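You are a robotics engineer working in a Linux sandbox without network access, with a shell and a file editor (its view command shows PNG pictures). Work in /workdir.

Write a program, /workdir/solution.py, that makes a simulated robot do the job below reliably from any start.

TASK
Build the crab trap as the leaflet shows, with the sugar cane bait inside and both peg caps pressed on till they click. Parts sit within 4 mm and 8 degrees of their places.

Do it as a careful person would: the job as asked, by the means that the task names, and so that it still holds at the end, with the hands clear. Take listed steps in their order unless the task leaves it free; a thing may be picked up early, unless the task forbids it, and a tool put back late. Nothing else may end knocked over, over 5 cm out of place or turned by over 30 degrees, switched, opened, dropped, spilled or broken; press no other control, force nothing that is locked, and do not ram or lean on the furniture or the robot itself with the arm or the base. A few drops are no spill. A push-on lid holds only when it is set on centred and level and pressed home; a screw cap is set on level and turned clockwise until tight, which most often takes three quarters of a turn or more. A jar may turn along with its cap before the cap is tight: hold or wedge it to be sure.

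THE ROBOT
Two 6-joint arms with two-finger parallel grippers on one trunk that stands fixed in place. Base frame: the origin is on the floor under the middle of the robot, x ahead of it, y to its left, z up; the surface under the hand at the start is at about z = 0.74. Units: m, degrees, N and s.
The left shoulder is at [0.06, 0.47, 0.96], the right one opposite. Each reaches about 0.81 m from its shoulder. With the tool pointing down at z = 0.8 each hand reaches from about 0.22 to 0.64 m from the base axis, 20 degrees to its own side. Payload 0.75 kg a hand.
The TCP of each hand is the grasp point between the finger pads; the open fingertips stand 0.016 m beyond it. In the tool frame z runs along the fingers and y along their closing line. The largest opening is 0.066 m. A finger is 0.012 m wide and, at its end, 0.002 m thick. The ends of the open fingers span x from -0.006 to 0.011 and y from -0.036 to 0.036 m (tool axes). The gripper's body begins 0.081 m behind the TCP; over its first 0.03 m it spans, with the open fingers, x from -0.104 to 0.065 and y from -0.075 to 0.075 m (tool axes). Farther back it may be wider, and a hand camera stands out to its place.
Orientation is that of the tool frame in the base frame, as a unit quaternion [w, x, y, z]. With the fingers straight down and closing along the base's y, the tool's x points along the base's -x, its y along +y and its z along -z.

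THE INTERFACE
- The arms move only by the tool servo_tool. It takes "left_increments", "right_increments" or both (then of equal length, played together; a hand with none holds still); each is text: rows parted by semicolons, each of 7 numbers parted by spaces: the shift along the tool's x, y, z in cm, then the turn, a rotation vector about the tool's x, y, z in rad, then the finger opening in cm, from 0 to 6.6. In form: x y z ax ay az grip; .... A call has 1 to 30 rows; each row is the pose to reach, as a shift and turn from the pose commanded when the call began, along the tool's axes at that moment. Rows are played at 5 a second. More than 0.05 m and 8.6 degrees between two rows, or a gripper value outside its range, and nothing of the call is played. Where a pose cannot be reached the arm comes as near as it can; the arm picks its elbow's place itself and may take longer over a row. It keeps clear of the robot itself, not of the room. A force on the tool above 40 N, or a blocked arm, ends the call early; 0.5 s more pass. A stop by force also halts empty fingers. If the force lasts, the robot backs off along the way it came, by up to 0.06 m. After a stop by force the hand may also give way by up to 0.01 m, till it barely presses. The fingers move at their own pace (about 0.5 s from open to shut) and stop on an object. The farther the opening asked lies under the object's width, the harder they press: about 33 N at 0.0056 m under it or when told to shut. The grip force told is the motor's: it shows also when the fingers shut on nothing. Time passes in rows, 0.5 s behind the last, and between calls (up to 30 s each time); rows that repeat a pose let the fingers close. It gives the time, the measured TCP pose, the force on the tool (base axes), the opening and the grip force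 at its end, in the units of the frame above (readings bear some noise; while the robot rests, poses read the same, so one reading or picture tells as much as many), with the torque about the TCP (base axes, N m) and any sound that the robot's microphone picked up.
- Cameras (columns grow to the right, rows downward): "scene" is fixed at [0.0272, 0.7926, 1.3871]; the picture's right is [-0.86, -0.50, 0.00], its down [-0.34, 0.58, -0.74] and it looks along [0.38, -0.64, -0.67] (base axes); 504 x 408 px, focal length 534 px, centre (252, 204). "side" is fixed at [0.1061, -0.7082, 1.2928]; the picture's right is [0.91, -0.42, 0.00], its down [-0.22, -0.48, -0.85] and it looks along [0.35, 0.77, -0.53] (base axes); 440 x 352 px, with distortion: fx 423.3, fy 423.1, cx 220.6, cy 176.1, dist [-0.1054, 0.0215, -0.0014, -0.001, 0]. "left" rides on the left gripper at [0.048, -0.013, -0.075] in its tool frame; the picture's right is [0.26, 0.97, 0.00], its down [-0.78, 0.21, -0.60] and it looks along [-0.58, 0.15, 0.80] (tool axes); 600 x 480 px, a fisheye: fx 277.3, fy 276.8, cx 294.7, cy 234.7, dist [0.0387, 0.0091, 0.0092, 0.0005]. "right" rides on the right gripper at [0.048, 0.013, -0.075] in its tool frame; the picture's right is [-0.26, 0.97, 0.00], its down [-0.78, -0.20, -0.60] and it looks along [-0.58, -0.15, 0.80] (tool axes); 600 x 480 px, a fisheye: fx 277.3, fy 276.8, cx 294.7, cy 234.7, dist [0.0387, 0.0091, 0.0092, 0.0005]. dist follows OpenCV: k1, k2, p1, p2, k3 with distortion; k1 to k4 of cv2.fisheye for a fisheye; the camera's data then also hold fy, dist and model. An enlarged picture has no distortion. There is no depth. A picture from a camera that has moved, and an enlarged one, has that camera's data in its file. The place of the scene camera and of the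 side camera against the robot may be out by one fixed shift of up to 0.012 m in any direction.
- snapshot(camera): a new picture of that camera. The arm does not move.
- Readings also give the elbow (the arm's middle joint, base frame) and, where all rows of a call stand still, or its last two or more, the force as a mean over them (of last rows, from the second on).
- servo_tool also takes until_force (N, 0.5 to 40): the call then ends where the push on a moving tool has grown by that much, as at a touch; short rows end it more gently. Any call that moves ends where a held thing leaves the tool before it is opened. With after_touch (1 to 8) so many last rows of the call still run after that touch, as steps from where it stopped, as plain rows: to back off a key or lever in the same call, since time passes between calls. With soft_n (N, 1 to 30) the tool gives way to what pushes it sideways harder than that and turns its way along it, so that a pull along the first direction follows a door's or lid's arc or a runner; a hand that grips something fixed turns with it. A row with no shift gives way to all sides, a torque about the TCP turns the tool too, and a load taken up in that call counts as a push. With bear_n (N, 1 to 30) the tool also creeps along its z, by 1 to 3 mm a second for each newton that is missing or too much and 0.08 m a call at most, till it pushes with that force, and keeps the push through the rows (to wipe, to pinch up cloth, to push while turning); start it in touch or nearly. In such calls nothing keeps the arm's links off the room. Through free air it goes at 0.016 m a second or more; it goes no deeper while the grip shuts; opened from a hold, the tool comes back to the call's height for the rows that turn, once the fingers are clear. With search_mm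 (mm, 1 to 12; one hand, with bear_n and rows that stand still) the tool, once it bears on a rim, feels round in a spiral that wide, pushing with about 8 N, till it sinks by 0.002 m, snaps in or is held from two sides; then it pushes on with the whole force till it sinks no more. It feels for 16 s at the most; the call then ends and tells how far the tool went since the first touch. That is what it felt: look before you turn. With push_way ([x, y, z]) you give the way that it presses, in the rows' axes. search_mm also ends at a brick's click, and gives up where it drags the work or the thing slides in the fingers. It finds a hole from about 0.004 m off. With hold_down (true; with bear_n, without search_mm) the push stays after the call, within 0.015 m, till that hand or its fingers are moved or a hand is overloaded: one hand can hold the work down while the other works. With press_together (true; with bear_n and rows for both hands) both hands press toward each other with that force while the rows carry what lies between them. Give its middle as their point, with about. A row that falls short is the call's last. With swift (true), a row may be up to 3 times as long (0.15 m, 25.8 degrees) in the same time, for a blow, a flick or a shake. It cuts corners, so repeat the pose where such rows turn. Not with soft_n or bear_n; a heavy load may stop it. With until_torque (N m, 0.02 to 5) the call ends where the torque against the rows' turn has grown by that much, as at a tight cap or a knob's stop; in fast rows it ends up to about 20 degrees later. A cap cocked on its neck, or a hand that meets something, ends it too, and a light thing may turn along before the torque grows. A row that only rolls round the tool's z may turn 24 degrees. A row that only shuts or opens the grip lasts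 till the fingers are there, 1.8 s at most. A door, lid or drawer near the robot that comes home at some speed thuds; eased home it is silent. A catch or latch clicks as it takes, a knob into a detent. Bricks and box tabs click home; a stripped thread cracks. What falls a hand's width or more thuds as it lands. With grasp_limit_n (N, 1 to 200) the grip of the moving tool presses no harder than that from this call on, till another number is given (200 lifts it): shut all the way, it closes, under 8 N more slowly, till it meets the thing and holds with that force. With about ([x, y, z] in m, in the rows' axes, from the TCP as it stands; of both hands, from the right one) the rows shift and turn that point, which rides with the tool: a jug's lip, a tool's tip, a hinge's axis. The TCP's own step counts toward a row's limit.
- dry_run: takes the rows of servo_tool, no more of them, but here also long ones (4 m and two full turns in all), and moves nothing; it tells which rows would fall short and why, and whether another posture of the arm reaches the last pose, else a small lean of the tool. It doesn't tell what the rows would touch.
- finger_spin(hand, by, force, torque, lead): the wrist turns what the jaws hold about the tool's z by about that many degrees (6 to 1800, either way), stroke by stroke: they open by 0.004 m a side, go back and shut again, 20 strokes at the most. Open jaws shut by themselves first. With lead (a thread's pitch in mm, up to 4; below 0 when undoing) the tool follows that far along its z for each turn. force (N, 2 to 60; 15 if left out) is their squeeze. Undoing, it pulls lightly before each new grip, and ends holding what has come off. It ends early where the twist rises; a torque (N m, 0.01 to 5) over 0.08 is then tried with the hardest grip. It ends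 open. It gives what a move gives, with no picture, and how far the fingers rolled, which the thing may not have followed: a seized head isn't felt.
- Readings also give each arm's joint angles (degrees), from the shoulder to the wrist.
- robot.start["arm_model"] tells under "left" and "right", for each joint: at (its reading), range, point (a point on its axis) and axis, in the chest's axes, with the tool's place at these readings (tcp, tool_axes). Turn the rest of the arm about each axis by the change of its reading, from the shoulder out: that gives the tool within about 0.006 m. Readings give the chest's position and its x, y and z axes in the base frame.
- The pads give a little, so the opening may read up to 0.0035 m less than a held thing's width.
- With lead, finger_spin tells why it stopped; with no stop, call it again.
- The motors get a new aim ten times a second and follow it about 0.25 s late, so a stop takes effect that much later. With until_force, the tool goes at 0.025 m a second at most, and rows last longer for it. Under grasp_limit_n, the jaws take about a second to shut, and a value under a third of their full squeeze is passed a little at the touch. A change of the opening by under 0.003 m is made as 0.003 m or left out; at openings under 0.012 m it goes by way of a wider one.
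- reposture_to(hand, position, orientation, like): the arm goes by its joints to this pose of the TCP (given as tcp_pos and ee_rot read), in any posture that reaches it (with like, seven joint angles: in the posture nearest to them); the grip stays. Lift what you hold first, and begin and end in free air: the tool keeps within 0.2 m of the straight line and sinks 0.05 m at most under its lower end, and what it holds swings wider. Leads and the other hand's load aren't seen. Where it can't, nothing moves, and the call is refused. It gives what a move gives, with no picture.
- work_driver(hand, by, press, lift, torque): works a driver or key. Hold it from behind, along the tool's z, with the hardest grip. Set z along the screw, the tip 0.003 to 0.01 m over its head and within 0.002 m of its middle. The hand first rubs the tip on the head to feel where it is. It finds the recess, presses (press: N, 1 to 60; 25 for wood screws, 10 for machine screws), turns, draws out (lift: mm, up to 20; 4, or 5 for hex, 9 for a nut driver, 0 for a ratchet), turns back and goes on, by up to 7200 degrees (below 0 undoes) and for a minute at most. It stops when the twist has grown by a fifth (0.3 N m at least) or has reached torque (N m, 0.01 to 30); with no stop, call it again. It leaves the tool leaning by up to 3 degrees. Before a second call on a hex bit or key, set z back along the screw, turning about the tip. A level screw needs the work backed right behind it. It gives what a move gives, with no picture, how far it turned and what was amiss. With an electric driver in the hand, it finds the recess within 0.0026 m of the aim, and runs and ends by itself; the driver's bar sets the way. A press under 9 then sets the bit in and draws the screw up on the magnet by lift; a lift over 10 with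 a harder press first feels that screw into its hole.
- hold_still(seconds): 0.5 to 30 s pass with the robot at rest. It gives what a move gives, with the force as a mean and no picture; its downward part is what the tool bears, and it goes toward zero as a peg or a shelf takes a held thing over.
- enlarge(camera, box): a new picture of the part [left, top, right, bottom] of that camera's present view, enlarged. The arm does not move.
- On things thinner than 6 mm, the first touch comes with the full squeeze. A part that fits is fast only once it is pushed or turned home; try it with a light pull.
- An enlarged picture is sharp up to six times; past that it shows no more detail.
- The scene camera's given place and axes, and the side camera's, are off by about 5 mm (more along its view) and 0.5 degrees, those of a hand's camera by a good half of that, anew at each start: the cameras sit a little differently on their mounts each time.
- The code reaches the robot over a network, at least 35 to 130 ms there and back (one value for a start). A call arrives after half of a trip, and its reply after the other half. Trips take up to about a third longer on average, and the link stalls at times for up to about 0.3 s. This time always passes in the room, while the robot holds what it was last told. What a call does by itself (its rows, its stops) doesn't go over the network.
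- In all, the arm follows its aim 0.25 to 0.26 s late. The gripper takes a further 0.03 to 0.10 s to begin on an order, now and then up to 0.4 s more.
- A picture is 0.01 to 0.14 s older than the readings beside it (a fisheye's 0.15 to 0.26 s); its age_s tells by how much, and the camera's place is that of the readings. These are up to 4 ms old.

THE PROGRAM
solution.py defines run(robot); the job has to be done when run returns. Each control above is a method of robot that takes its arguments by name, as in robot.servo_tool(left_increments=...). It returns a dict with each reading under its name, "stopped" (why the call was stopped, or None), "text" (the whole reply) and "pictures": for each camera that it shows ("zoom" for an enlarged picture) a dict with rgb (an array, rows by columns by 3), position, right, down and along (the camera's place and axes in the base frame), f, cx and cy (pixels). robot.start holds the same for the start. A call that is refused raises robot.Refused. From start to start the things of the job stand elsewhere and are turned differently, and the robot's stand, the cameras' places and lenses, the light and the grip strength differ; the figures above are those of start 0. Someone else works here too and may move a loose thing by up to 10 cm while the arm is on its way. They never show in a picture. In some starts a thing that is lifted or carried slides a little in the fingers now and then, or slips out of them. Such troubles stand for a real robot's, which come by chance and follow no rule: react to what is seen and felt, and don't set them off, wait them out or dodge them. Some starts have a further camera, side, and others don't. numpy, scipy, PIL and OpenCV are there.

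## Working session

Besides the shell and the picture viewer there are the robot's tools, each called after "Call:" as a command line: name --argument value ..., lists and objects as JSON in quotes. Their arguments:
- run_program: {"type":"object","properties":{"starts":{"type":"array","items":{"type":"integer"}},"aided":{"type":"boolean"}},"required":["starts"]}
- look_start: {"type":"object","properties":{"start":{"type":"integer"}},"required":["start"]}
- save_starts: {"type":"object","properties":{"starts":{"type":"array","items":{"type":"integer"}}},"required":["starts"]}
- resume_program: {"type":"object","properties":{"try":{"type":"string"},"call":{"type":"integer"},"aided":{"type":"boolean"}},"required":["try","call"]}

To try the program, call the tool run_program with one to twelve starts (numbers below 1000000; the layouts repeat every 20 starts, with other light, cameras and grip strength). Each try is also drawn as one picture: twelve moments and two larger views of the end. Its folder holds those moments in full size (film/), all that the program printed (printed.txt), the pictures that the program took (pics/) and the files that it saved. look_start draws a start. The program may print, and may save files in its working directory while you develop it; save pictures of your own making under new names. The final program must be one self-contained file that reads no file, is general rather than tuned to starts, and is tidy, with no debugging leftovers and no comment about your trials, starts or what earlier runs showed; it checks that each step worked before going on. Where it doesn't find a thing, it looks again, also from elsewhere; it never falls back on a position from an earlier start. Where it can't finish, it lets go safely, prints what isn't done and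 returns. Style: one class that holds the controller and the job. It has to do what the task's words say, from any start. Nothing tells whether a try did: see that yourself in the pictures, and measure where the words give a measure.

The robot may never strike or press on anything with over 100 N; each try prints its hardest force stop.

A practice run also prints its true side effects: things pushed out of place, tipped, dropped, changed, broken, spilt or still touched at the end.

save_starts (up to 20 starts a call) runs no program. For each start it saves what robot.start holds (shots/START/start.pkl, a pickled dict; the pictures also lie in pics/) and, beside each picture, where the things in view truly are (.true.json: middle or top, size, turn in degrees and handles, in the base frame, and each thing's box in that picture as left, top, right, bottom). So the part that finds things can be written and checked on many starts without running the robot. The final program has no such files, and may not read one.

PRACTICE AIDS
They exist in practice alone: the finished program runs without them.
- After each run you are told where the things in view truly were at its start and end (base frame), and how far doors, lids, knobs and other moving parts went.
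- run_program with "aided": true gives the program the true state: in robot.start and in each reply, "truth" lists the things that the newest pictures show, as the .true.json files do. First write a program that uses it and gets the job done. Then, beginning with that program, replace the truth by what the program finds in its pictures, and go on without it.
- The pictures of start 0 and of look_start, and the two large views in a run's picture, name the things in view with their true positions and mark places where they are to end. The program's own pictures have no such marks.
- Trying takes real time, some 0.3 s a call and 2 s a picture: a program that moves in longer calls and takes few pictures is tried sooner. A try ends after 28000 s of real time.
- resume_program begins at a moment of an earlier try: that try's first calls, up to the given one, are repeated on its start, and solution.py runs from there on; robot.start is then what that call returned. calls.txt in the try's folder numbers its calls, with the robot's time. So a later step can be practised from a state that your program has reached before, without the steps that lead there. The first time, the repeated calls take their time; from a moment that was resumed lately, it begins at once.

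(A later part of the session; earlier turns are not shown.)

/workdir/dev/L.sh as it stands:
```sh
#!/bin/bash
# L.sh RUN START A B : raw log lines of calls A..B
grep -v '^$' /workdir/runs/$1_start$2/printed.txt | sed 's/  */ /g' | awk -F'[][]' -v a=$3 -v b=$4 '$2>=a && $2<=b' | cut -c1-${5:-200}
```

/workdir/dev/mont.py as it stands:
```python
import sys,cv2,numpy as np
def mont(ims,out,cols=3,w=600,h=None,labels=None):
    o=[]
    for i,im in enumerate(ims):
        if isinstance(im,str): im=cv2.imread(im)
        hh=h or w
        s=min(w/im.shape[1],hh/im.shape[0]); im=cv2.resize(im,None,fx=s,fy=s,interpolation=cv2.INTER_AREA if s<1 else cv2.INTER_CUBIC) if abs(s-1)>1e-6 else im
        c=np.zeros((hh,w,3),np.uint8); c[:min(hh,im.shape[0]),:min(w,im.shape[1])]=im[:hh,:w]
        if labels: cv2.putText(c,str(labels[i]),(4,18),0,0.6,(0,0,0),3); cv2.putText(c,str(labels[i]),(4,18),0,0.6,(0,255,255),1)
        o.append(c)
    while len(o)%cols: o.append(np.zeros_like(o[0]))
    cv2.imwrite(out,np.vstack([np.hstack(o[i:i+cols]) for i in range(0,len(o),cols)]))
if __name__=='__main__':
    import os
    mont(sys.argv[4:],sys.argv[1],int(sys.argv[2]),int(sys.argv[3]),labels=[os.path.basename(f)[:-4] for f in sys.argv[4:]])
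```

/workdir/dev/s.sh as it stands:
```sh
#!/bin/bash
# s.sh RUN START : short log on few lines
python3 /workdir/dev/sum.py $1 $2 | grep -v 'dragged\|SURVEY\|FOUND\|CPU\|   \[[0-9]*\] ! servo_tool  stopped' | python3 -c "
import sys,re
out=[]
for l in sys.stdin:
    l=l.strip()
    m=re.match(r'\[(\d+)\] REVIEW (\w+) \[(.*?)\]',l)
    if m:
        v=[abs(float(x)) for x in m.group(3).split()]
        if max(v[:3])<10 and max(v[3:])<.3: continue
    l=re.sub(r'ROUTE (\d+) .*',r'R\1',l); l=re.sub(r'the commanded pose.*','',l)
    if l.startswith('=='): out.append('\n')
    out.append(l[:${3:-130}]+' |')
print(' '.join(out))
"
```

Call:
run_program --starts '[113,135,126,136,137,138,139,141,143,144,148,152]' --aided true

```text
start 113: the program ran to its end; ended at 702 s after 510 calls; force stops 0; side effects: none; picture: runs/033_start113/film.png
truly, at the start (base frame, m): trap frame middle [0.382, 0.04, 0.806], turned 58.0 degrees; sugar cane bait middle [0.214, 0.408, 0.76], turned 57.0 degrees; side board middle [0.338, -0.235, 0.785], turned -90.0 degrees; side board middle [0.4, -0.235, 0.785], turned -90.0 degrees; wire grille middle [0.462, -0.177, 0.785], turned 0.0 degrees; trap roof middle [0.44, 0.323, 0.753], turned -90.0 degrees; drop door middle [0.462, -0.293, 0.818], turned 0.0 degrees; lever rest middle [0.207, 0.24, 0.771], turned 146.0 degrees; trap lever middle [0.336, 0.319, 0.764], turned -90.0 degrees; trigger stick middle [0.28, 0.277, 0.807], turned -90.0 degrees; peg cap middle [0.229, 0.126, 0.75], turned 161.0 degrees; peg cap middle [0.225, 0.172, 0.75], turned 98.0 degrees; crab trap leaflet middle [0.619, 0.257, 0.873], turned -90.0 degrees; hummingbird feeder leaflet middle [0.621, -0.167, 0.873], turned 90.0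 degrees
truly, at the end (base frame, m): trap frame middle [0.333, -0.016, 0.806], turned -5.0 degrees; sugar cane bait middle [0.271, -0.01, 0.776], turned 7.0 degrees; side board middle [0.329, -0.062, 0.793], turned -5.0 degrees; side board middle [0.337, 0.031, 0.793], turned -5.0 degrees; wire grille middle [0.222, -0.005, 0.793], turned -6.0 degrees; trap roof middle [0.319, -0.015, 0.844], turned -5.0 degrees; drop door middle [0.445, -0.027, 0.826], turned -5.0 degrees; lever rest middle [0.333, -0.016, 0.868], turned -5.0 degrees; trap lever middle [0.363, -0.018, 0.888], turned -5.0 degrees; trigger stick middle [0.271, -0.011, 0.855], turned -93.0 degrees; peg cap middle [0.217, -0.052, 0.851], turned -120.0 degrees; peg cap middle [0.226, 0.042, 0.851], turned -151.0 degrees; brass thumb nut middle [0.297, 0.55, 0.757], turned -90.0 degrees; mainsail middle [0.516, -0.627, 0.851], turned 90.0 degrees; brass thumb nut middle [0.35, 0.55, 0.757], turned -90.0 degrees; brass thumb nut middle [0.403, 0.55, 0.757], turned -90.0 degrees

start 135: the program ran to its end; ended at 966 s after 671 calls; force stops 0; side effects: none; picture: runs/033_start135/film.png
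truly, at the start (base frame, m): trap frame middle [0.511, 0.091, 0.806], turned 163.0 degrees; sugar cane bait middle [0.521, 0.246, 0.76], turned 48.0 degrees; side board middle [0.488, -0.135, 0.785], turned -90.0 degrees; side board middle [0.55, -0.135, 0.785], turned -90.0 degrees; wire grille middle [0.612, -0.077, 0.785], turned 0.0 degrees; trap roof middle [0.587, 0.409, 0.753], turned -89.0 degrees; drop door middle [0.612, -0.193, 0.818], turned 0.0 degrees; lever rest middle [0.38, 0.543, 0.771], turned -70.0 degrees; trap lever middle [0.486, 0.419, 0.764], turned -90.0 degrees; trigger stick middle [0.43, 0.377, 0.807], turned -90.0 degrees; peg cap middle [0.625, 0.555, 0.75], turned 21.0 degrees; peg cap middle [0.377, 0.49, 0.75], turned -29.0 degrees; name board middle [0.635, -0.735, 0.764], turned 90.0 degrees; mainsail middle [0.666, -0.527, 0.851], turned 90.0 degrees
truly, at the end (base frame, m): trap frame middle [0.371, -0.089, 0.806], turned -88.0 degrees; sugar cane bait middle [0.368, -0.027, 0.776], turned 124.0 degrees; side board middle [0.324, -0.09, 0.793], turned -87.0 degrees; side board middle [0.418, -0.087, 0.793], turned -88.0 degrees; wire grille middle [0.367, 0.023, 0.793], turned -88.0 degrees; trap roof middle [0.37, -0.075, 0.844], turned -88.0 degrees; drop door middle [0.375, -0.201, 0.826], turned -88.0 degrees; lever rest middle [0.371, -0.089, 0.868], turned -88.0 degrees; trap lever middle [0.372, -0.12, 0.888], turned -87.0 degrees; trigger stick middle [0.368, -0.027, 0.855], turned -148.0 degrees; peg cap middle [0.32, 0.021, 0.851], turned -50.0 degrees; peg cap middle [0.414, 0.025, 0.851], turned -131.0 degrees; brass thumb nut middle [0.447, 0.65, 0.757], turned -90.0 degrees; mainsail middle [0.666, -0.527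, 0.851], turned 90.0 degrees; brass thumb nut middle [0.5, 0.65, 0.757], turned -90.0 degrees

start 126: the program ran to its end; ended at 976 s after 715 calls; force stops 0; side effects: none; picture: runs/033_start126/film.png
truly, at the start (base frame, m): trap frame middle [0.509, 0.132, 0.806], turned -95.0 degrees; sugar cane bait middle [0.358, 0.235, 0.76], turned -106.0 degrees; side board middle [0.438, -0.135, 0.785], turned -90.0 degrees; side board middle [0.5, -0.135, 0.785], turned -90.0 degrees; wire grille middle [0.562, -0.077, 0.785], turned 0.0 degrees; trap roof middle [0.532, 0.492, 0.753], turned 96.0 degrees; drop door middle [0.562, -0.193, 0.818], turned 0.0 degrees; lever rest middle [0.327, 0.472, 0.771], turned -169.0 degrees; trap lever middle [0.436, 0.419, 0.764], turned -90.0 degrees; trigger stick middle [0.38, 0.377, 0.807], turned -90.0 degrees; peg cap middle [0.319, 0.284, 0.75], turned -57.0 degrees; peg cap middle [0.356, 0.582, 0.75], turned 40.0 degrees; crab trap leaflet middle [0.719, 0.357, 0.873], turned -90.0 degrees; hummingbird feeder leaflet middle [0.721, -0.067, 0.873], turned 90.0 degrees
truly, at the end (base frame, m): trap frame middle [0.319, -0.07, 0.806], turned -86.0 degrees; sugar cane bait middle [0.316, -0.008, 0.776], turned -141.0 degrees; side board middle [0.272, -0.073, 0.793], turned -86.0 degrees; side board middle [0.366, -0.066, 0.793], turned -86.0 degrees; wire grille middle [0.312, 0.042, 0.793], turned -86.0 degrees; trap roof middle [0.318, -0.056, 0.844], turned -86.0 degrees; drop door middle [0.327, -0.182, 0.826], turned -85.0 degrees; lever rest middle [0.319, -0.07, 0.868], turned 95.0 degrees; trap lever middle [0.321, -0.101, 0.888], turned -86.0 degrees; trigger stick middle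 [0.315, -0.007, 0.855], turned -148.0 degrees; peg cap middle [0.264, 0.038, 0.851], turned -94.0 degrees; peg cap middle [0.358, 0.045, 0.851], turned -18.0 degrees; mainsail middle [0.617, -0.527, 0.851], turned 90.0 degrees; brass thumb nut middle [0.397, 0.65, 0.757], turned -90.0 degrees; brass thumb nut middle [0.45, 0.65, 0.757], turned -90.0 degrees; brass thumb nut middle [0.503, 0.65, 0.757], turned -90.0 degrees

start 136: the program ran to its end; ended at 638 s after 475 calls; force stops 0; side effects: none; picture: runs/033_start136/film.png
truly, at the start (base frame, m): trap frame middle [0.474, -0.082, 0.806], turned 9.0 degrees; sugar cane bait middle [0.358, 0.031, 0.76], turned 81.0 degrees; side board middle [0.438, -0.285, 0.785], turned -90.0 degrees; side board middle [0.5, -0.285, 0.785], turned -90.0 degrees; wire grille middle [0.562, -0.227, 0.785], turned 0.0 degrees; trap roof middle [0.54, 0.273, 0.753], turned -90.0 degrees; drop door middle [0.562, -0.343, 0.818], turned 0.0 degrees; lever rest middle [0.305, 0.358, 0.771], turned 27.0 degrees; trap lever middle [0.428, 0.115, 0.746], turned -9.0 degrees; trigger stick middle [0.38, 0.227, 0.807], turned -90.0 degrees; peg cap middle [0.343, 0.287, 0.75], turned -21.0 degrees; peg cap middle [0.517, 0.059, 0.75], turned 73.0 degrees; hummingbird feeder leaflet middle [0.721, -0.217, 0.873], turned 90.0 degrees; crab trap leaflet middle [0.719, 0.207, 0.873], turned -90.0 degrees
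truly, at the end (base frame, m): trap frame middle [0.398, -0.028, 0.806], turned -7.0 degrees; sugar cane bait middle [0.337, -0.02, 0.776], turned 69.0 degrees; side board middle [0.392, -0.074, 0.793], turned 173.0 degrees; side board middle [0.403, 0.019, 0.793], turned -7.0 degrees; wire grille middle [0.287, -0.014, 0.793], turned -7.0 degrees; trap roof middle [0.385, -0.025, 0.844], turned -7.0 degrees; drop door middle [0.51, -0.042, 0.826], turned -7.0 degrees; lever rest middle [0.399, -0.027, 0.868], turned -7.0 degrees; trap lever middle [0.429, -0.031, 0.888], turned -8.0 degrees; trigger stick middle [0.337, -0.018, 0.856], turned -111.0 degrees; peg cap middle [0.293, 0.033, 0.851], turned -75.0 degrees; peg cap middle [0.281, -0.06, 0.851], turned 89.0 degrees; brass thumb nut middle [0.397, 0.5, 0.757], turned -90.0 degrees; brass thumb nut middle [0.45, 0.5, 0.757], turned -90.0 degrees; cover batten middle [0.472, 0.572, 0.763], turned 0.0 degrees; brass thumb nut middle [0.503, 0.5, 0.757], turned -90.0 degrees

start 137: the program ran to its end; ended at 756 s after 563 calls; force stops 0; side effects: none; picture: runs/033_start137/film.png
truly, at the start (base frame, m): trap frame middle [0.436, 0.081, 0.806], turned -93.0 degrees; sugar cane bait middle [0.287, 0.014, 0.76], turned 52.0 degrees; side board middle [0.388, -0.185, 0.785], turned -90.0 degrees; side board middle [0.45, -0.185, 0.785], turned -90.0 degrees; wire grille middle [0.512, -0.127, 0.785], turned 0.0 degrees; trap roof middle [0.49, 0.373, 0.753], turned -90.0 degrees; drop door middle [0.512, -0.243, 0.818], turned 0.0 degrees; lever rest middle [0.364, 0.267, 0.779], turned -88.0 degrees; trap lever middle [0.368, 0.533, 0.746], turned -10.0 degrees; trigger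 stick middle [0.33, 0.327, 0.807], turned -90.0 degrees; peg cap middle [0.36, 0.397, 0.758], turned -40.0 degrees; peg cap middle [0.335, 0.191, 0.75], turned -14.0 degrees; hummingbird feeder leaflet middle [0.671, -0.117, 0.873], turned 90.0 degrees; crab trap leaflet middle [0.669, 0.307, 0.873], turned -90.0 degrees
truly, at the end (base frame, m): trap frame middle [0.358, 0.02, 0.806], turned -4.0 degrees; sugar cane bait middle [0.297, 0.024, 0.776], turned 160.0 degrees; side board middle [0.355, -0.027, 0.793], turned -4.0 degrees; side board middle [0.361, 0.067, 0.793], turned -4.0 degrees; wire grille middle [0.247, 0.028, 0.793], turned -4.0 degrees; trap roof middle [0.346, 0.021, 0.844], turned -4.0 degrees; drop door middle [0.471, 0.012, 0.826], turned -4.0 degrees; lever rest middle [0.359, 0.02, 0.868], turned -4.0 degrees; trap lever middle [0.39, 0.017, 0.888], turned -4.0 degrees; trigger stick middle [0.297, 0.024, 0.856], turned -35.0 degrees; peg cap middle [0.243, -0.02, 0.851], turned -146.0 degrees; peg cap middle [0.25, 0.074, 0.851], turned -77.0 degrees; brass thumb nut middle [0.347, 0.6, 0.757], turned -90.0 degrees; mainsail middle [0.567, -0.577, 0.851], turned 90.0 degrees; brass thumb nut middle [0.4, 0.6, 0.757], turned -90.0 degrees; brass thumb nut middle [0.453, 0.6, 0.757], turned -90.0 degrees

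start 138: the program ran to its end; ended at 731 s after 534 calls; force stops 0; side effects: none; picture: runs/033_start138/film.png
truly, at the start (base frame, m): trap frame middle [0.533, 0.093, 0.806], turned -97.0 degrees; sugar cane bait middle [0.401, 0.045, 0.76], turned 41.0 degrees; side board middle [0.438, -0.185, 0.785], turned -90.0 degrees; side board middle [0.5, -0.185, 0.785], turned -90.0 degrees; wire grille middle [0.562, -0.127, 0.785], turned 0.0 degrees; trap roof middle [0.54, 0.373, 0.753], turned -90.0 degrees; drop door middle [0.562, -0.243, 0.818], turned 0.0 degrees; lever rest middle [0.369, 0.42, 0.779], turned 168.0 degrees; trap lever middle [0.436, 0.369, 0.764], turned -90.0 degrees; trigger stick middle [0.38, 0.327, 0.807], turned -90.0 degrees; peg cap middle [0.421, 0.149, 0.75], turned 31.0 degrees; peg cap middle [0.324, 0.499, 0.75], turned -148.0 degrees; hummingbird feeder leaflet middle [0.721, -0.117, 0.873], turned 90.0 degrees
truly, at the end (base frame, m): trap frame middle [0.332, -0.073, 0.806], turned -86.0 degrees; sugar cane bait middle [0.328, -0.011, 0.776], turned -42.0 degrees; side board middle [0.285, -0.077, 0.793], turned -86.0 degrees; side board middle [0.379, -0.07, 0.793], turned 94.0 degrees; wire grille middle [0.324, 0.039, 0.793], turned -86.0 degrees; trap roof middle [0.33, -0.059, 0.844], turned -86.0 degrees; drop door middle [0.341, -0.185, 0.826], turned -86.0 degrees; lever rest middle [0.332, -0.072, 0.868], turned 94.0 degrees; trap lever middle [0.334, -0.103, 0.888], turned -86.0 degrees; trigger stick middle [0.328, -0.01, 0.855], turned -179.0 degrees; peg cap middle [0.37, 0.042, 0.851], turned -4.0 degrees; peg cap middle [0.277, 0.035, 0.851], turned 145.0 degrees; brass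 thumb nut middle [0.397, 0.6, 0.757], turned -90.0 degrees; brass thumb nut middle [0.45, 0.6, 0.757], turned -90.0 degrees; mainsail middle [0.616, -0.577, 0.851], turned 90.0 degrees; brass thumb nut middle [0.503, 0.6, 0.757], turned -90.0 degrees

start 139: the program ran to its end; ended at 769 s after 548 calls; force stops 0; side effects: none; picture: runs/033_start139/film.png
truly, at the start (base frame, m): trap frame middle [0.418, 0.103, 0.806], turned 85.0 degrees; sugar cane bait middle [0.244, 0.126, 0.76], turned -4.0 degrees; side board middle [0.338, -0.185, 0.785], turned -90.0 degrees; side board middle [0.4, -0.185, 0.785], turned -90.0 degrees; wire grille middle [0.462, -0.127, 0.785], turned 0.0 degrees; trap roof middle [0.441, 0.365, 0.753], turned -91.0 degrees; drop door middle [0.462, -0.243, 0.818], turned 0.0 degrees; lever rest middle [0.306, 0.116, 0.771], turned -105.0 degrees; trap lever middle [0.337, 0.369, 0.764], turned -95.0 degrees; trigger stick middle [0.28, 0.327, 0.807], turned -90.0 degrees; peg cap middle [0.214, 0.23, 0.75], turned -21.0 degrees; peg cap middle [0.313, 0.533, 0.75], turned 65.0 degrees; crab trap leaflet middle [0.619, 0.307, 0.873], turned -90.0 degrees; hummingbird feeder leaflet middle [0.621, -0.117, 0.873], turned 90.0 degrees
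truly, at the end (base frame, m): trap frame middle [0.338, 0.02, 0.806], turned -11.0 degrees; sugar cane bait middle [0.277, 0.031, 0.776], turned -146.0 degrees; side board middle [0.33, -0.026, 0.793], turned 169.0 degrees; side board middle [0.347, 0.066, 0.793], turned -11.0 degrees; wire grille middle [0.228, 0.041, 0.793], turned -11.0 degrees; trap roof middle [0.325, 0.023, 0.844], turned -11.0 degrees; drop door middle [0.448, -0.002, 0.826], turned -11.0 degrees; lever rest middle [0.338, 0.02, 0.868], turned -11.0 degrees; trap lever middle [0.368, 0.015, 0.888], turned -11.0 degrees; trigger stick middle [0.277, 0.032, 0.855], turned -95.0 degrees; peg cap middle [0.238, 0.087, 0.851], turned 54.0 degrees; peg cap middle [0.219, -0.005, 0.851], turned -81.0 degrees; mainsail middle [0.516, -0.577, 0.851], turned 90.0 degrees; brass thumb nut middle [0.297, 0.6, 0.757], turned -90.0 degrees; brass thumb nut middle [0.35, 0.6, 0.757], turned -90.0 degrees; brass thumb nut middle [0.403, 0.6, 0.757], turned -90.0 degrees

start 141: the program ran to its end; ended at 2623 s after 2864 calls; force stops 0; side effects: none; picture: runs/033_start141/film.png
truly, at the start (base frame, m): trap frame middle [0.362, 0.044, 0.806], turned 122.0 degrees; sugar cane bait middle [0.284, 0.323, 0.752], turned 96.0 degrees; side board middle [0.388, -0.235, 0.785], turned -90.0 degrees; side board middle [0.45, -0.235, 0.785], turned -90.0 degrees; wire grille middle [0.512, -0.177, 0.785], turned 0.0 degrees; trap roof middle [0.49, 0.323, 0.753], turned -90.0 degrees; drop door middle [0.512, -0.293, 0.818], turned 0.0 degrees; lever rest middle [0.353, 0.368, 0.779], turned -178.0 degrees; trap lever middle [0.393, 0.318, 0.764], turned -92.0 degrees; trigger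 stick middle [0.33, 0.277, 0.807], turned -90.0 degrees; peg cap middle [0.39, 0.483, 0.75], turned 46.0 degrees; peg cap middle [0.271, 0.211, 0.75], turned 172.0 degrees; hummingbird feeder leaflet middle [0.671, -0.167, 0.873], turned 90.0 degrees; crab trap leaflet middle [0.669, 0.257, 0.873], turned -90.0 degrees
truly, at the end (base frame, m): trap frame middle [0.364, 0.044, 0.806], turned 122.0 degrees; sugar cane bait middle [0.277, -0.094, 0.76], turned -68.0 degrees; side board middle [0.388, -0.235, 0.785], turned -90.0 degrees; side board middle [0.45, -0.235, 0.785], turned -90.0 degrees; wire grille middle [0.512, -0.177, 0.785], turned 0.0 degrees; trap roof middle [0.49, 0.323, 0.753], turned -90.0 degrees; drop door middle [0.512, -0.293, 0.818], turned 0.0 degrees; lever rest middle [0.353, 0.368, 0.779], turned -178.0 degrees; trap lever middle [0.393, 0.318, 0.764], turned -92.0 degrees; trigger stick middle [0.33, 0.277, 0.807], turned -90.0 degrees; peg cap middle [0.39, 0.483, 0.75], turned 46.0 degrees; peg cap middle [0.271, 0.211, 0.75], turned 172.0 degrees; brass thumb nut middle [0.347, 0.55, 0.757], turned -90.0 degrees; brass thumb nut middle [0.4, 0.55, 0.757], turned -90.0 degrees; mainsail middle [0.566, -0.627, 0.851], turned 90.0 degrees; brass thumb nut middle [0.453, 0.55, 0.757], turned -90.0 degrees

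start 143: the program ran to its end; ended at 977 s after 660 calls; force stops 0; side effects: none; picture: runs/033_start143/film.png
truly, at the start (base frame, m): trap frame middle [0.377, 0.099, 0.806], turned -81.0 degrees; sugar cane bait middle [0.275, 0.531, 0.76], turned 87.0 degrees; side board middle [0.338, -0.185, 0.785], turned -90.0 degrees; side board middle [0.4, -0.185, 0.785], turned -90.0 degrees; wire grille middle [0.462, -0.127, 0.785], turned 0.0 degrees; trap roof middle [0.44, 0.373, 0.753], turned -90.0 degrees; drop door middle [0.462, -0.243, 0.818], turned 0.0 degrees; lever rest middle [0.309, 0.278, 0.779], turned 69.0 degrees; trap lever middle [0.22, 0.514, 0.746], turned 87.0 degrees; trigger stick middle [0.28, 0.327, 0.807], turned -90.0 degrees; peg cap middle [0.422, 0.54, 0.75], turned -176.0 degrees; peg cap middle [0.233, 0.173, 0.75], turned 64.0 degrees; hummingbird feeder leaflet middle [0.621, -0.117, 0.873], turned 90.0 degrees; crab trap leaflet middle [0.619, 0.307, 0.873], turned -90.0 degrees
truly, at the end (base frame, m): trap frame middle [0.336, 0.019, 0.806], turned -13.0 degrees; sugar cane bait middle [0.276, 0.034, 0.776], turned -20.0 degrees; side board middle [0.326, -0.027, 0.793], turned 167.0 degrees; side board middle [0.347, 0.064, 0.793], turned -13.0 degrees; wire grille middle [0.227, 0.044, 0.793], turned -13.0 degrees; trap roof middle [0.323, 0.021, 0.844], turned -13.0 degrees; drop door middle [0.445, -0.007, 0.826], turned -13.0 degrees; lever rest middle [0.336, 0.018, 0.868], turned 167.0 degrees; trap lever middle [0.366, 0.011, 0.888], turned -13.0 degrees; trigger stick middle [0.275, 0.034, 0.855], turned -99.0 degrees; peg cap middle [0.216, -0.001, 0.851], turned 9.0 degrees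; peg cap middle [0.238, 0.09, 0.851], turned 136.0 degrees; mainsail middle [0.517, -0.577, 0.851], turned 90.0 degrees; brass thumb nut middle [0.297, 0.6, 0.757], turned -90.0 degrees; brass thumb nut middle [0.35, 0.6, 0.757], turned -90.0 degrees; brass thumb nut middle [0.403, 0.6, 0.757], turned -90.0 degrees

start 144: the program ran to its end; ended at 735 s after 515 calls; force stops 0; side effects: none; picture: runs/033_start144/film.png
truly, at the start (base frame, m): trap frame middle [0.432, 0.103, 0.806], turned -83.0 degrees; sugar cane bait middle [0.318, 0.135, 0.76], turned 58.0 degrees; side board middle [0.338, -0.185, 0.785], turned -90.0 degrees; side board middle [0.4, -0.185, 0.785], turned -90.0 degrees; wire grille middle [0.462, -0.127, 0.785], turned 0.0 degrees; trap roof middle [0.44, 0.373, 0.753], turned -90.0 degrees; drop door middle [0.462, -0.243, 0.818], turned 0.0 degrees; lever rest middle [0.211, 0.404, 0.771], turned -47.0 degrees; trap lever middle [0.336, 0.369, 0.764], turned -90.0 degrees; trigger stick middle [0.28, 0.327, 0.807], turned -90.0 degrees; peg cap middle [0.243, 0.282, 0.75], turned 7.0 degrees; peg cap middle [0.228, 0.188, 0.75], turned 57.0 degrees; hummingbird feeder leaflet middle [0.621, -0.117, 0.873], turned 90.0 degrees; crab trap leaflet middle [0.619, 0.307, 0.873], turned -90.0 degrees
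truly, at the end (base frame, m): trap frame middle [0.32, 0.022, 0.806], turned 5.0 degrees; sugar cane bait middle [0.259, 0.016, 0.776], turned 161.0 degrees; side board middle [0.324, -0.025, 0.793], turned -175.0 degrees; side board middle [0.315, 0.069, 0.793], turned 5.0 degrees; wire grille middle [0.209, 0.012, 0.793], turned 5.0 degrees; trap roof middle [0.307, 0.022, 0.844], turned 6.0 degrees; drop door middle [0.431, 0.034, 0.826], turned 5.0 degrees; lever rest middle [0.321, 0.023, 0.868], turned 5.0 degrees; trap lever middle [0.351, 0.025, 0.888], turned 5.0 degrees; trigger stick middle [0.258, 0.016, 0.856], turned -81.0 degrees; peg cap middle [0.204, 0.058, 0.851], turned 159.0 degrees; peg cap middle [0.213, -0.035, 0.851], turned 152.0 degrees; mainsail middle [0.517, -0.577, 0.851], turned 90.0 degrees; brass thumb nut middle [0.297, 0.6, 0.757], turned -90.0 degrees; brass thumb nut middle [0.35, 0.6, 0.757], turned -90.0 degrees; brass thumb nut middle [0.403, 0.6, 0.757], turned -90.0 degrees

start 148: the program ran to its end; ended at 1046 s after 821 calls; force stops 0; side effects: none; picture: runs/033_start148/film.png
truly, at the start (base frame, m): trap frame middle [0.51, 0.146, 0.806], turned -84.0 degrees; sugar cane bait middle [0.377, 0.147, 0.76], turned -23.0 degrees; side board middle [0.438, -0.135, 0.785], turned -90.0 degrees; side board middle [0.5, -0.135, 0.785], turned -90.0 degrees; wire grille middle [0.562, -0.077, 0.785], turned 0.0 degrees; trap roof middle [0.54, 0.423, 0.753], turned -90.0 degrees; drop door middle [0.562, -0.193, 0.818], turned 0.0 degrees; lever rest middle [0.317, 0.285, 0.771], turned -149.0 degrees; trap lever middle [0.436, 0.419, 0.764], turned -90.0 degrees; trigger stick middle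 [0.38, 0.377, 0.807], turned -90.0 degrees; peg cap middle [0.328, 0.392, 0.75], turned -52.0 degrees; peg cap middle [0.434, 0.56, 0.75], turned 8.0 degrees; hummingbird feeder leaflet middle [0.721, -0.067, 0.873], turned 90.0 degrees
truly, at the end (base frame, m): trap frame middle [0.338, -0.073, 0.806], turned -88.0 degrees; sugar cane bait middle [0.336, -0.01, 0.776], turned 33.0 degrees; side board middle [0.385, -0.071, 0.793], turned -88.0 degrees; side board middle [0.291, -0.074, 0.793], turned -88.0 degrees; wire grille middle [0.333, 0.04, 0.793], turned -88.0 degrees; trap roof middle [0.338, -0.06, 0.844], turned -88.0 degrees; drop door middle [0.342, -0.185, 0.826], turned -88.0 degrees; lever rest middle [0.338, -0.074, 0.868], turned 92.0 degrees; trap lever middle [0.339, -0.105, 0.888], turned -89.0 degrees; trigger stick middle [0.336, -0.012, 0.856], turned 173.0 degrees; peg cap middle [0.287, 0.037, 0.851], turned 52.0 degrees; peg cap middle [0.38, 0.041, 0.851], turned 8.0 degrees; brass thumb nut middle [0.397, 0.65, 0.757], turned -90.0 degrees; mainsail middle [0.616, -0.527, 0.851], turned 90.0 degrees; brass thumb nut middle [0.45, 0.65, 0.757], turned -90.0 degrees; brass thumb nut middle [0.503, 0.65, 0.757], turned -90.0 degrees

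start 152: the program ran to its end; ended at 723 s after 538 calls; force stops 0; side effects: none; picture: runs/033_start152/film.png
truly, at the start (base frame, m): trap frame middle [0.334, 0.083, 0.806], turned 0.0 degrees; sugar cane bait middle [0.323, -0.034, 0.76], turned -26.0 degrees; side board middle [0.338, -0.235, 0.785], turned -90.0 degrees; side board middle [0.4, -0.235, 0.785], turned -90.0 degrees; wire grille middle [0.462, -0.177, 0.785], turned 0.0 degrees; trap roof middle [0.44, 0.323, 0.753], turned -90.0 degrees; drop door middle [0.462, -0.293, 0.818], turned 0.0 degrees; lever rest middle [0.313, 0.409, 0.779], turned 151.0 degrees; trap lever middle [0.312, 0.479, 0.746], turned -180.0 degrees; trigger stick middle [0.28, 0.277, 0.807], turned -90.0 degrees; peg cap middle [0.227, 0.183, 0.75], turned -165.0 degrees; peg cap middle [0.317, 0.319, 0.758], turned -124.0 degrees; crab trap leaflet middle [0.619, 0.257, 0.873], turned -90.0 degrees; hummingbird feeder leaflet middle [0.621, -0.167, 0.873], turned 90.0 degrees
truly, at the end (base frame, m): trap frame middle [0.316, 0.016, 0.806], turned -8.0 degrees; sugar cane bait middle [0.255, 0.025, 0.776], turned -9.0 degrees; side board middle [0.31, -0.03, 0.793], turned -8.0 degrees; side board middle [0.323, 0.063, 0.793], turned -8.0 degrees; wire grille middle [0.206, 0.032, 0.793], turned -8.0 degrees; trap roof middle [0.303, 0.019, 0.844], turned -8.0 degrees; drop door middle [0.427, 0.001, 0.826], turned -8.0 degrees; lever rest middle [0.316, 0.016, 0.868], turned 173.0 degrees; trap lever middle [0.348, 0.012, 0.888], turned -8.0 degrees; trigger stick middle [0.254, 0.025, 0.856], turned -102.0 degrees; peg cap middle [0.212, 0.078, 0.851], turned -44.0 degrees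; peg cap middle [0.199, -0.015, 0.851], turned -122.0 degrees; brass thumb nut middle [0.297, 0.55, 0.757], turned -90.0 degrees; mainsail middle [0.517, -0.627, 0.851], turned 90.0 degrees; brass thumb nut middle [0.35, 0.55, 0.757], turned -90.0 degrees; brass thumb nut middle [0.403, 0.55, 0.757], turned -90.0 degrees
```

```bash
cd /workdir; python3 dev/errs.py 033; bash dev/s.sh 033 141 200 | head -70
```

```text
033_start113 
033_start126 
033_start135 
033_start136 stick[0.2 2.5 1.5]/2
033_start137 
033_start138 
033_start139 
033_start143 
033_start144 door[-0.8  2.3  1. ]/0
033_start148 
033_start152 
bait 11 mean [0.1 0.2 0.5 0. ] sd [0.5 0.7 0.  0. ] max 1.4
board1 11 mean [0.1 0.4 0.5 0. ] sd [0.5 0.3 0.  0. ] max 1.2
board0 11 mean [-0.2 -0.1  0.5  0. ] sd [0.5 0.3 0.  0. ] max 1.2
grille 11 mean [0.5 0.1 0.5 0. ] sd [0.5 0.6 0.  0. ] max 1.6
roof 11 mean [ 0.   0.2 -0.2  0. ] sd [0.6 0.8 0.  0. ] max 1.4
door 11 mean [-0.1  0.1  1.   0. ] sd [0.4 0.9 0.  0. ] max 2.6
rest 11 mean [ 0.3  0.1 -0.7  0. ] sd [0.6 0.5 0.  0. ] max 1.6
lever 11 mean [ 0.1  0.1 -0.5  0. ] sd [0.7 0.6 0.  0. ] max 1.4
stick 11 mean [-0.2  0.2  1.   0.9] sd [0.7 0.9 0.5 1.1] max 2.9
cap1 11 mean [0.5 0.2 0.2 0. ] sd [0.3 0.6 0.  0. ] max 1.2
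cap0 11 mean [ 0.6 -0.4  0.2  0. ] sd [0.5 0.7 0.  0. ] max 1.6

 == 033_start141 | [13] ASIDE bait left [277.1 529.5] 7.90 | [29] ASIDE bait left [276.6 -90.2] 11.53 | 46 bait r1 r18 r18 r18 r18 | [161] TROUBLE the bait does not go in | r18 r18 r18 r18 | [273] TROUBLE the bait does not go in | r18 r18 r18 r18 | [387] TROUBLE the bait does not go in | [388] TROUBLE the bait does not go in | 399 bait l1 r18 r18 | r18 r18 | [520] TROUBLE the bait does not go in | r18 r18 r18 r18 | [632] TROUBLE the bait does not go in | r18 r18 r18 r18 | [749] TROUBLE the bait does not go in | [750] TROUBLE the bait does not go in | 759 bait r1 r18 r18 r18 r18 | [876] TROUBLE the bait does not go in | r18 r18 r18 r18 | [993] TROUBLE the bait does not go in | r18 r18 r18 r18 | [1103] TROUBLE the bait does not go in | [1104] TROUBLE the bait does not go in | 1115 bait r1 r18 r18 r18 r18 | [1228] TROUBLE the bait does not go in | r18 r18 r18 r18 | [1337] TROUBLE the bait does not go in | r18 r18 r18 r18 | [1449] TROUBLE the bait does not go in | [1450] TROUBLE the bait does not go in | 1459 bait l2 r18 r18 r18 r18 | [1578] TROUBLE the bait does not go in | r18 r18 r18 r18 | [1692] TROUBLE the bait does not go in | r18 r18 r18 r18 | [1806] TROUBLE the bait does not go in | [1807] TROUBLE the bait does not go in | 1817 bait l2 r18 r18 r18 r18 | [1929] TROUBLE the bait does not go in | r18 r18 r18 r18 | [2041] TROUBLE the bait does not go in | r18 r18 r18 r18 | [2156] TROUBLE the bait does not go in | [2157] TROUBLE the bait does not go in | 2166 bait r2 r18 r18 r18 r18 | [2279] TROUBLE the bait does not go in | r18 r18 r18 r18 | [2391] TROUBLE the bait does not go in | r18 r18 r18 r18 | [2501] TROUBLE the bait does not go in | [2502] TROUBLE the bait does not go in | 2513 bait r2 r18 r18 r18 r18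 | [2626] TROUBLE the bait does not go in | r18 r18 r18 r18 | [2737] TROUBLE the bait does not go in | r18 r18 r18 r18 | [2851] TROUBLE the bait does not go in | [2852] TROUBLE the bait does not go in | Stopped, because the bait does not go in. Not fitted: bait, board, board, grille, roof, cap, cap, door, rest, lever, stick. |
```

```bash
cd /workdir; grep -c TROUBLE runs/033_*/printed.txt; for s in 113 135 126 136 137 138 139 143 144 148 152; do grep -H -E "TROUBLE|Stopped|Not in place" runs/033_start$s/printed.txt | cut -c1-170; done
```

```text
runs/033_start113/printed.txt:0
runs/033_start126/printed.txt:4
runs/033_start135/printed.txt:3
runs/033_start136/printed.txt:0
runs/033_start137/printed.txt:0
runs/033_start138/printed.txt:0
runs/033_start139/printed.txt:0
runs/033_start141/printed.txt:32
runs/033_start143/printed.txt:0
runs/033_start144/printed.txt:0
runs/033_start148/printed.txt:4
runs/033_start152/printed.txt:2
runs/033_start135/printed.txt:[128] TROUBLE the right arm does not reach there
runs/033_start135/printed.txt:[129] TROUBLE the right arm does not reach there
runs/033_start135/printed.txt:[395] TROUBLE the roof stands otherwise than it seemed
runs/033_start126/printed.txt:[23] TROUBLE the frame is not where it was
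runs/033_start126/printed.txt:[221] TROUBLE the board does not go in
runs/033_start126/printed.txt:[297] TROUBLE the board does not go in
runs/033_start126/printed.txt:[298] TROUBLE the board does not go in
runs/033_start148/printed.txt:[161] TROUBLE the board does not go home
runs/033_start148/printed.txt:[239] TROUBLE the board does not go home
runs/033_start148/printed.txt:[316] TROUBLE the board does not go home
runs/033_start148/printed.txt:[317] TROUBLE the board does not go home
runs/033_start152/printed.txt:[236] TROUBLE the left arm was stopped: stopped in row 5 (left hand): the held thing left the tool; the commanded pose is now the measured o
runs/033_start152/printed.txt:[236] TROUBLE the left arm was stopped: stopped in row 5 (left hand): the held thing left the tool; the commanded pose is now the measured o
```

```bash
cd /workdir; bash dev/L.sh 033 141 8 75 190 | grep -v "rub " | head -70; ls runs/033_start141/look_00[0-5]*
```

```text
[10] LOOK r frame 197 0.71/0.7/10 rack 445 0.67/1.0/3 (w 448 0.68/1) <frame 0.81/196> <board 1.00/80 1.00/80> <board 0.98/82 0.97/82> <door 0.99/75 0.98/75> 
[10] LOOK r <grille 0.95/76 0.95/76> 
[10] SURVEY missing []
[10] FOUND all near truth
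[13] LOOK l frame 544 0.68/0.9/1 (w 545 0.68/0) <frame 0.84/545 0.84/545> 
[13] ASIDE bait left [277.1 529.5] 7.90
[16] LOOK l frame 131 0.66/0.9/8 <bait 1.06/70L 1.05/70L> 
[18] LOOK l frame 84 0.73/1.0/2 
[19] took [0.1 -0.1 0.5 -0.1 -0.1 -0.2]
[23] LOOK l bait 50 0.70/0.9/3 | slid [-0.5 -0.5 -0.6] err [-1.9 -0.2 -0.3]
[23] off [-0.7 -0.6 27.6 0.6 -0.1 0.5]
[25] LOOK l bait 50 0.72/0.9/3 | slid [-0.4 -0.5 -2.7] err [-1.5 -0.3 -0.1]
[25] off [0.6 -1 0.8 1.9 -0.3 0.2]
[29] LOOK l <bait 1.02/70L 1.02/70L> 
[29] ASIDE bait left [276.6 -90.2] 11.53
[32] LOOK l <bait 1.01/70L 1.01/70L> 
[34] LOOK l 
[36] took [0.7 0.5 -0.4 0.2 0.1 0]
[40] LOOK l frame 212 0.72/0.7/6 bait 50 0.71/1.0/1 | slid [-0.3 -0.5 -0.1] err [-0.4 -1.1 0.2]
[40] off [-0.7 1 27.9 0 -0.3 -0.2]
[42] LOOK l frame 169 0.73/1.0/6 bait 50 0.64/1.0/0 (w 52 0.67/3) | slid [-0.2 -0.6 0.3] err [-1.4 -1.4 0.8]
[42] off [-0.3 -0.4 0.3 0.2 -0.4 -0.1]
[46] LOOK l frame 234 0.71/0.6/1 <bait 1.00/75 0.99/75> 
[46] WAY bait right 1 grip [-3 0 38] [0 0 -1]
[49] LOOK r frame 416 0.76/1.0/1 <bait 1.05/52 1.05/52> 
[51] LOOK r frame 278 0.78/1.0/3 
[52] took [0.3 0.2 0.6 -0.1 0.1 0]
[56] LOOK l frame 400 0.72/0.8/1 bait 15 0.80/1.0/2 | slid [-0.3 -0.3 -0.1] err [-1.2 -0.7 -0.9]
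[57] LOOK r frame 515 0.74/0.8/6 tray 13 0.12/1.0/0!! bait 38 0.79/1.0/0 | slid [0.6 -0.6 0.3] err [-0.1 -0.3 -0.3]
[57] off [-2.8 -1.5 42.8 -0.1 0.1 0.3]
[59] LOOK l frame 363 0.72/0.9/2 bait 11 0.74/1.0/0 | slid [0.6 -0.6 0.4] err [0.7 -0.1 0.1]
[60] LOOK r frame 496 0.72/0.8/5 bait 38 0.78/1.0/0 | slid [0.6 -0.7 0.3] err [0.5 -0.2 -0.1]
[60] off [0.8 -0.8 32.6 -0.2 -0.1 0]
runs/033_start141/look_0005.jpg
runs/033_start141/look_0007.jpg
runs/033_start141/look_0010.jpg
runs/033_start141/look_0013.jpg
runs/033_start141/look_0016.jpg
runs/033_start141/look_0018.jpg
runs/033_start141/look_0023.jpg
runs/033_start141/look_0025.jpg
runs/033_start141/look_0029.jpg
runs/033_start141/look_0032.jpg
runs/033_start141/look_0034.jpg
runs/033_start141/look_0040.jpg
runs/033_start141/look_0042.jpg
runs/033_start141/look_0046.jpg
runs/033_start141/look_0049.jpg
runs/033_start141/look_0051.jpg
runs/033_start141/look_0056.jpg
runs/033_start141/look_0057.jpg
runs/033_start141/look_0059.jpg
```

```bash
cd /workdir; R=runs/033_start141; grep -n HOLE $R/printed.txt | head; python3 dev/mont.py /tmp/m.png 3 600 $R/look_0016.jpg $R/look_0018.jpg $R/look_0029.jpg $R/look_0032.jpg $R/look_0034.jpg $R/look_0046.jpg $R/look_0049.jpg $R/look_0051.jpg $R/look_0060.jpg; ls $R/pics | head -40
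```

```text
000_left.json
000_left.png
000_right.json
000_right.png
000_scene.json
000_scene.png
000_side.json
000_side.png
006_left.json
006_left.png
009_left.json
009_left.png
013_right.json
013_right.png
017_left.json
017_left.png
021_left.json
021_left.png
023_left.json
023_left.png
030_left.json
030_left.png
033_left.json
033_left.png
038_left.json
038_left.png
042_left.json
042_left.png
044_left.json
044_left.png
052_left.json
052_left.png
054_left.json
054_left.png
059_left.json
059_left.png
063_right.json
063_right.png
066_right.json
066_right.png
```

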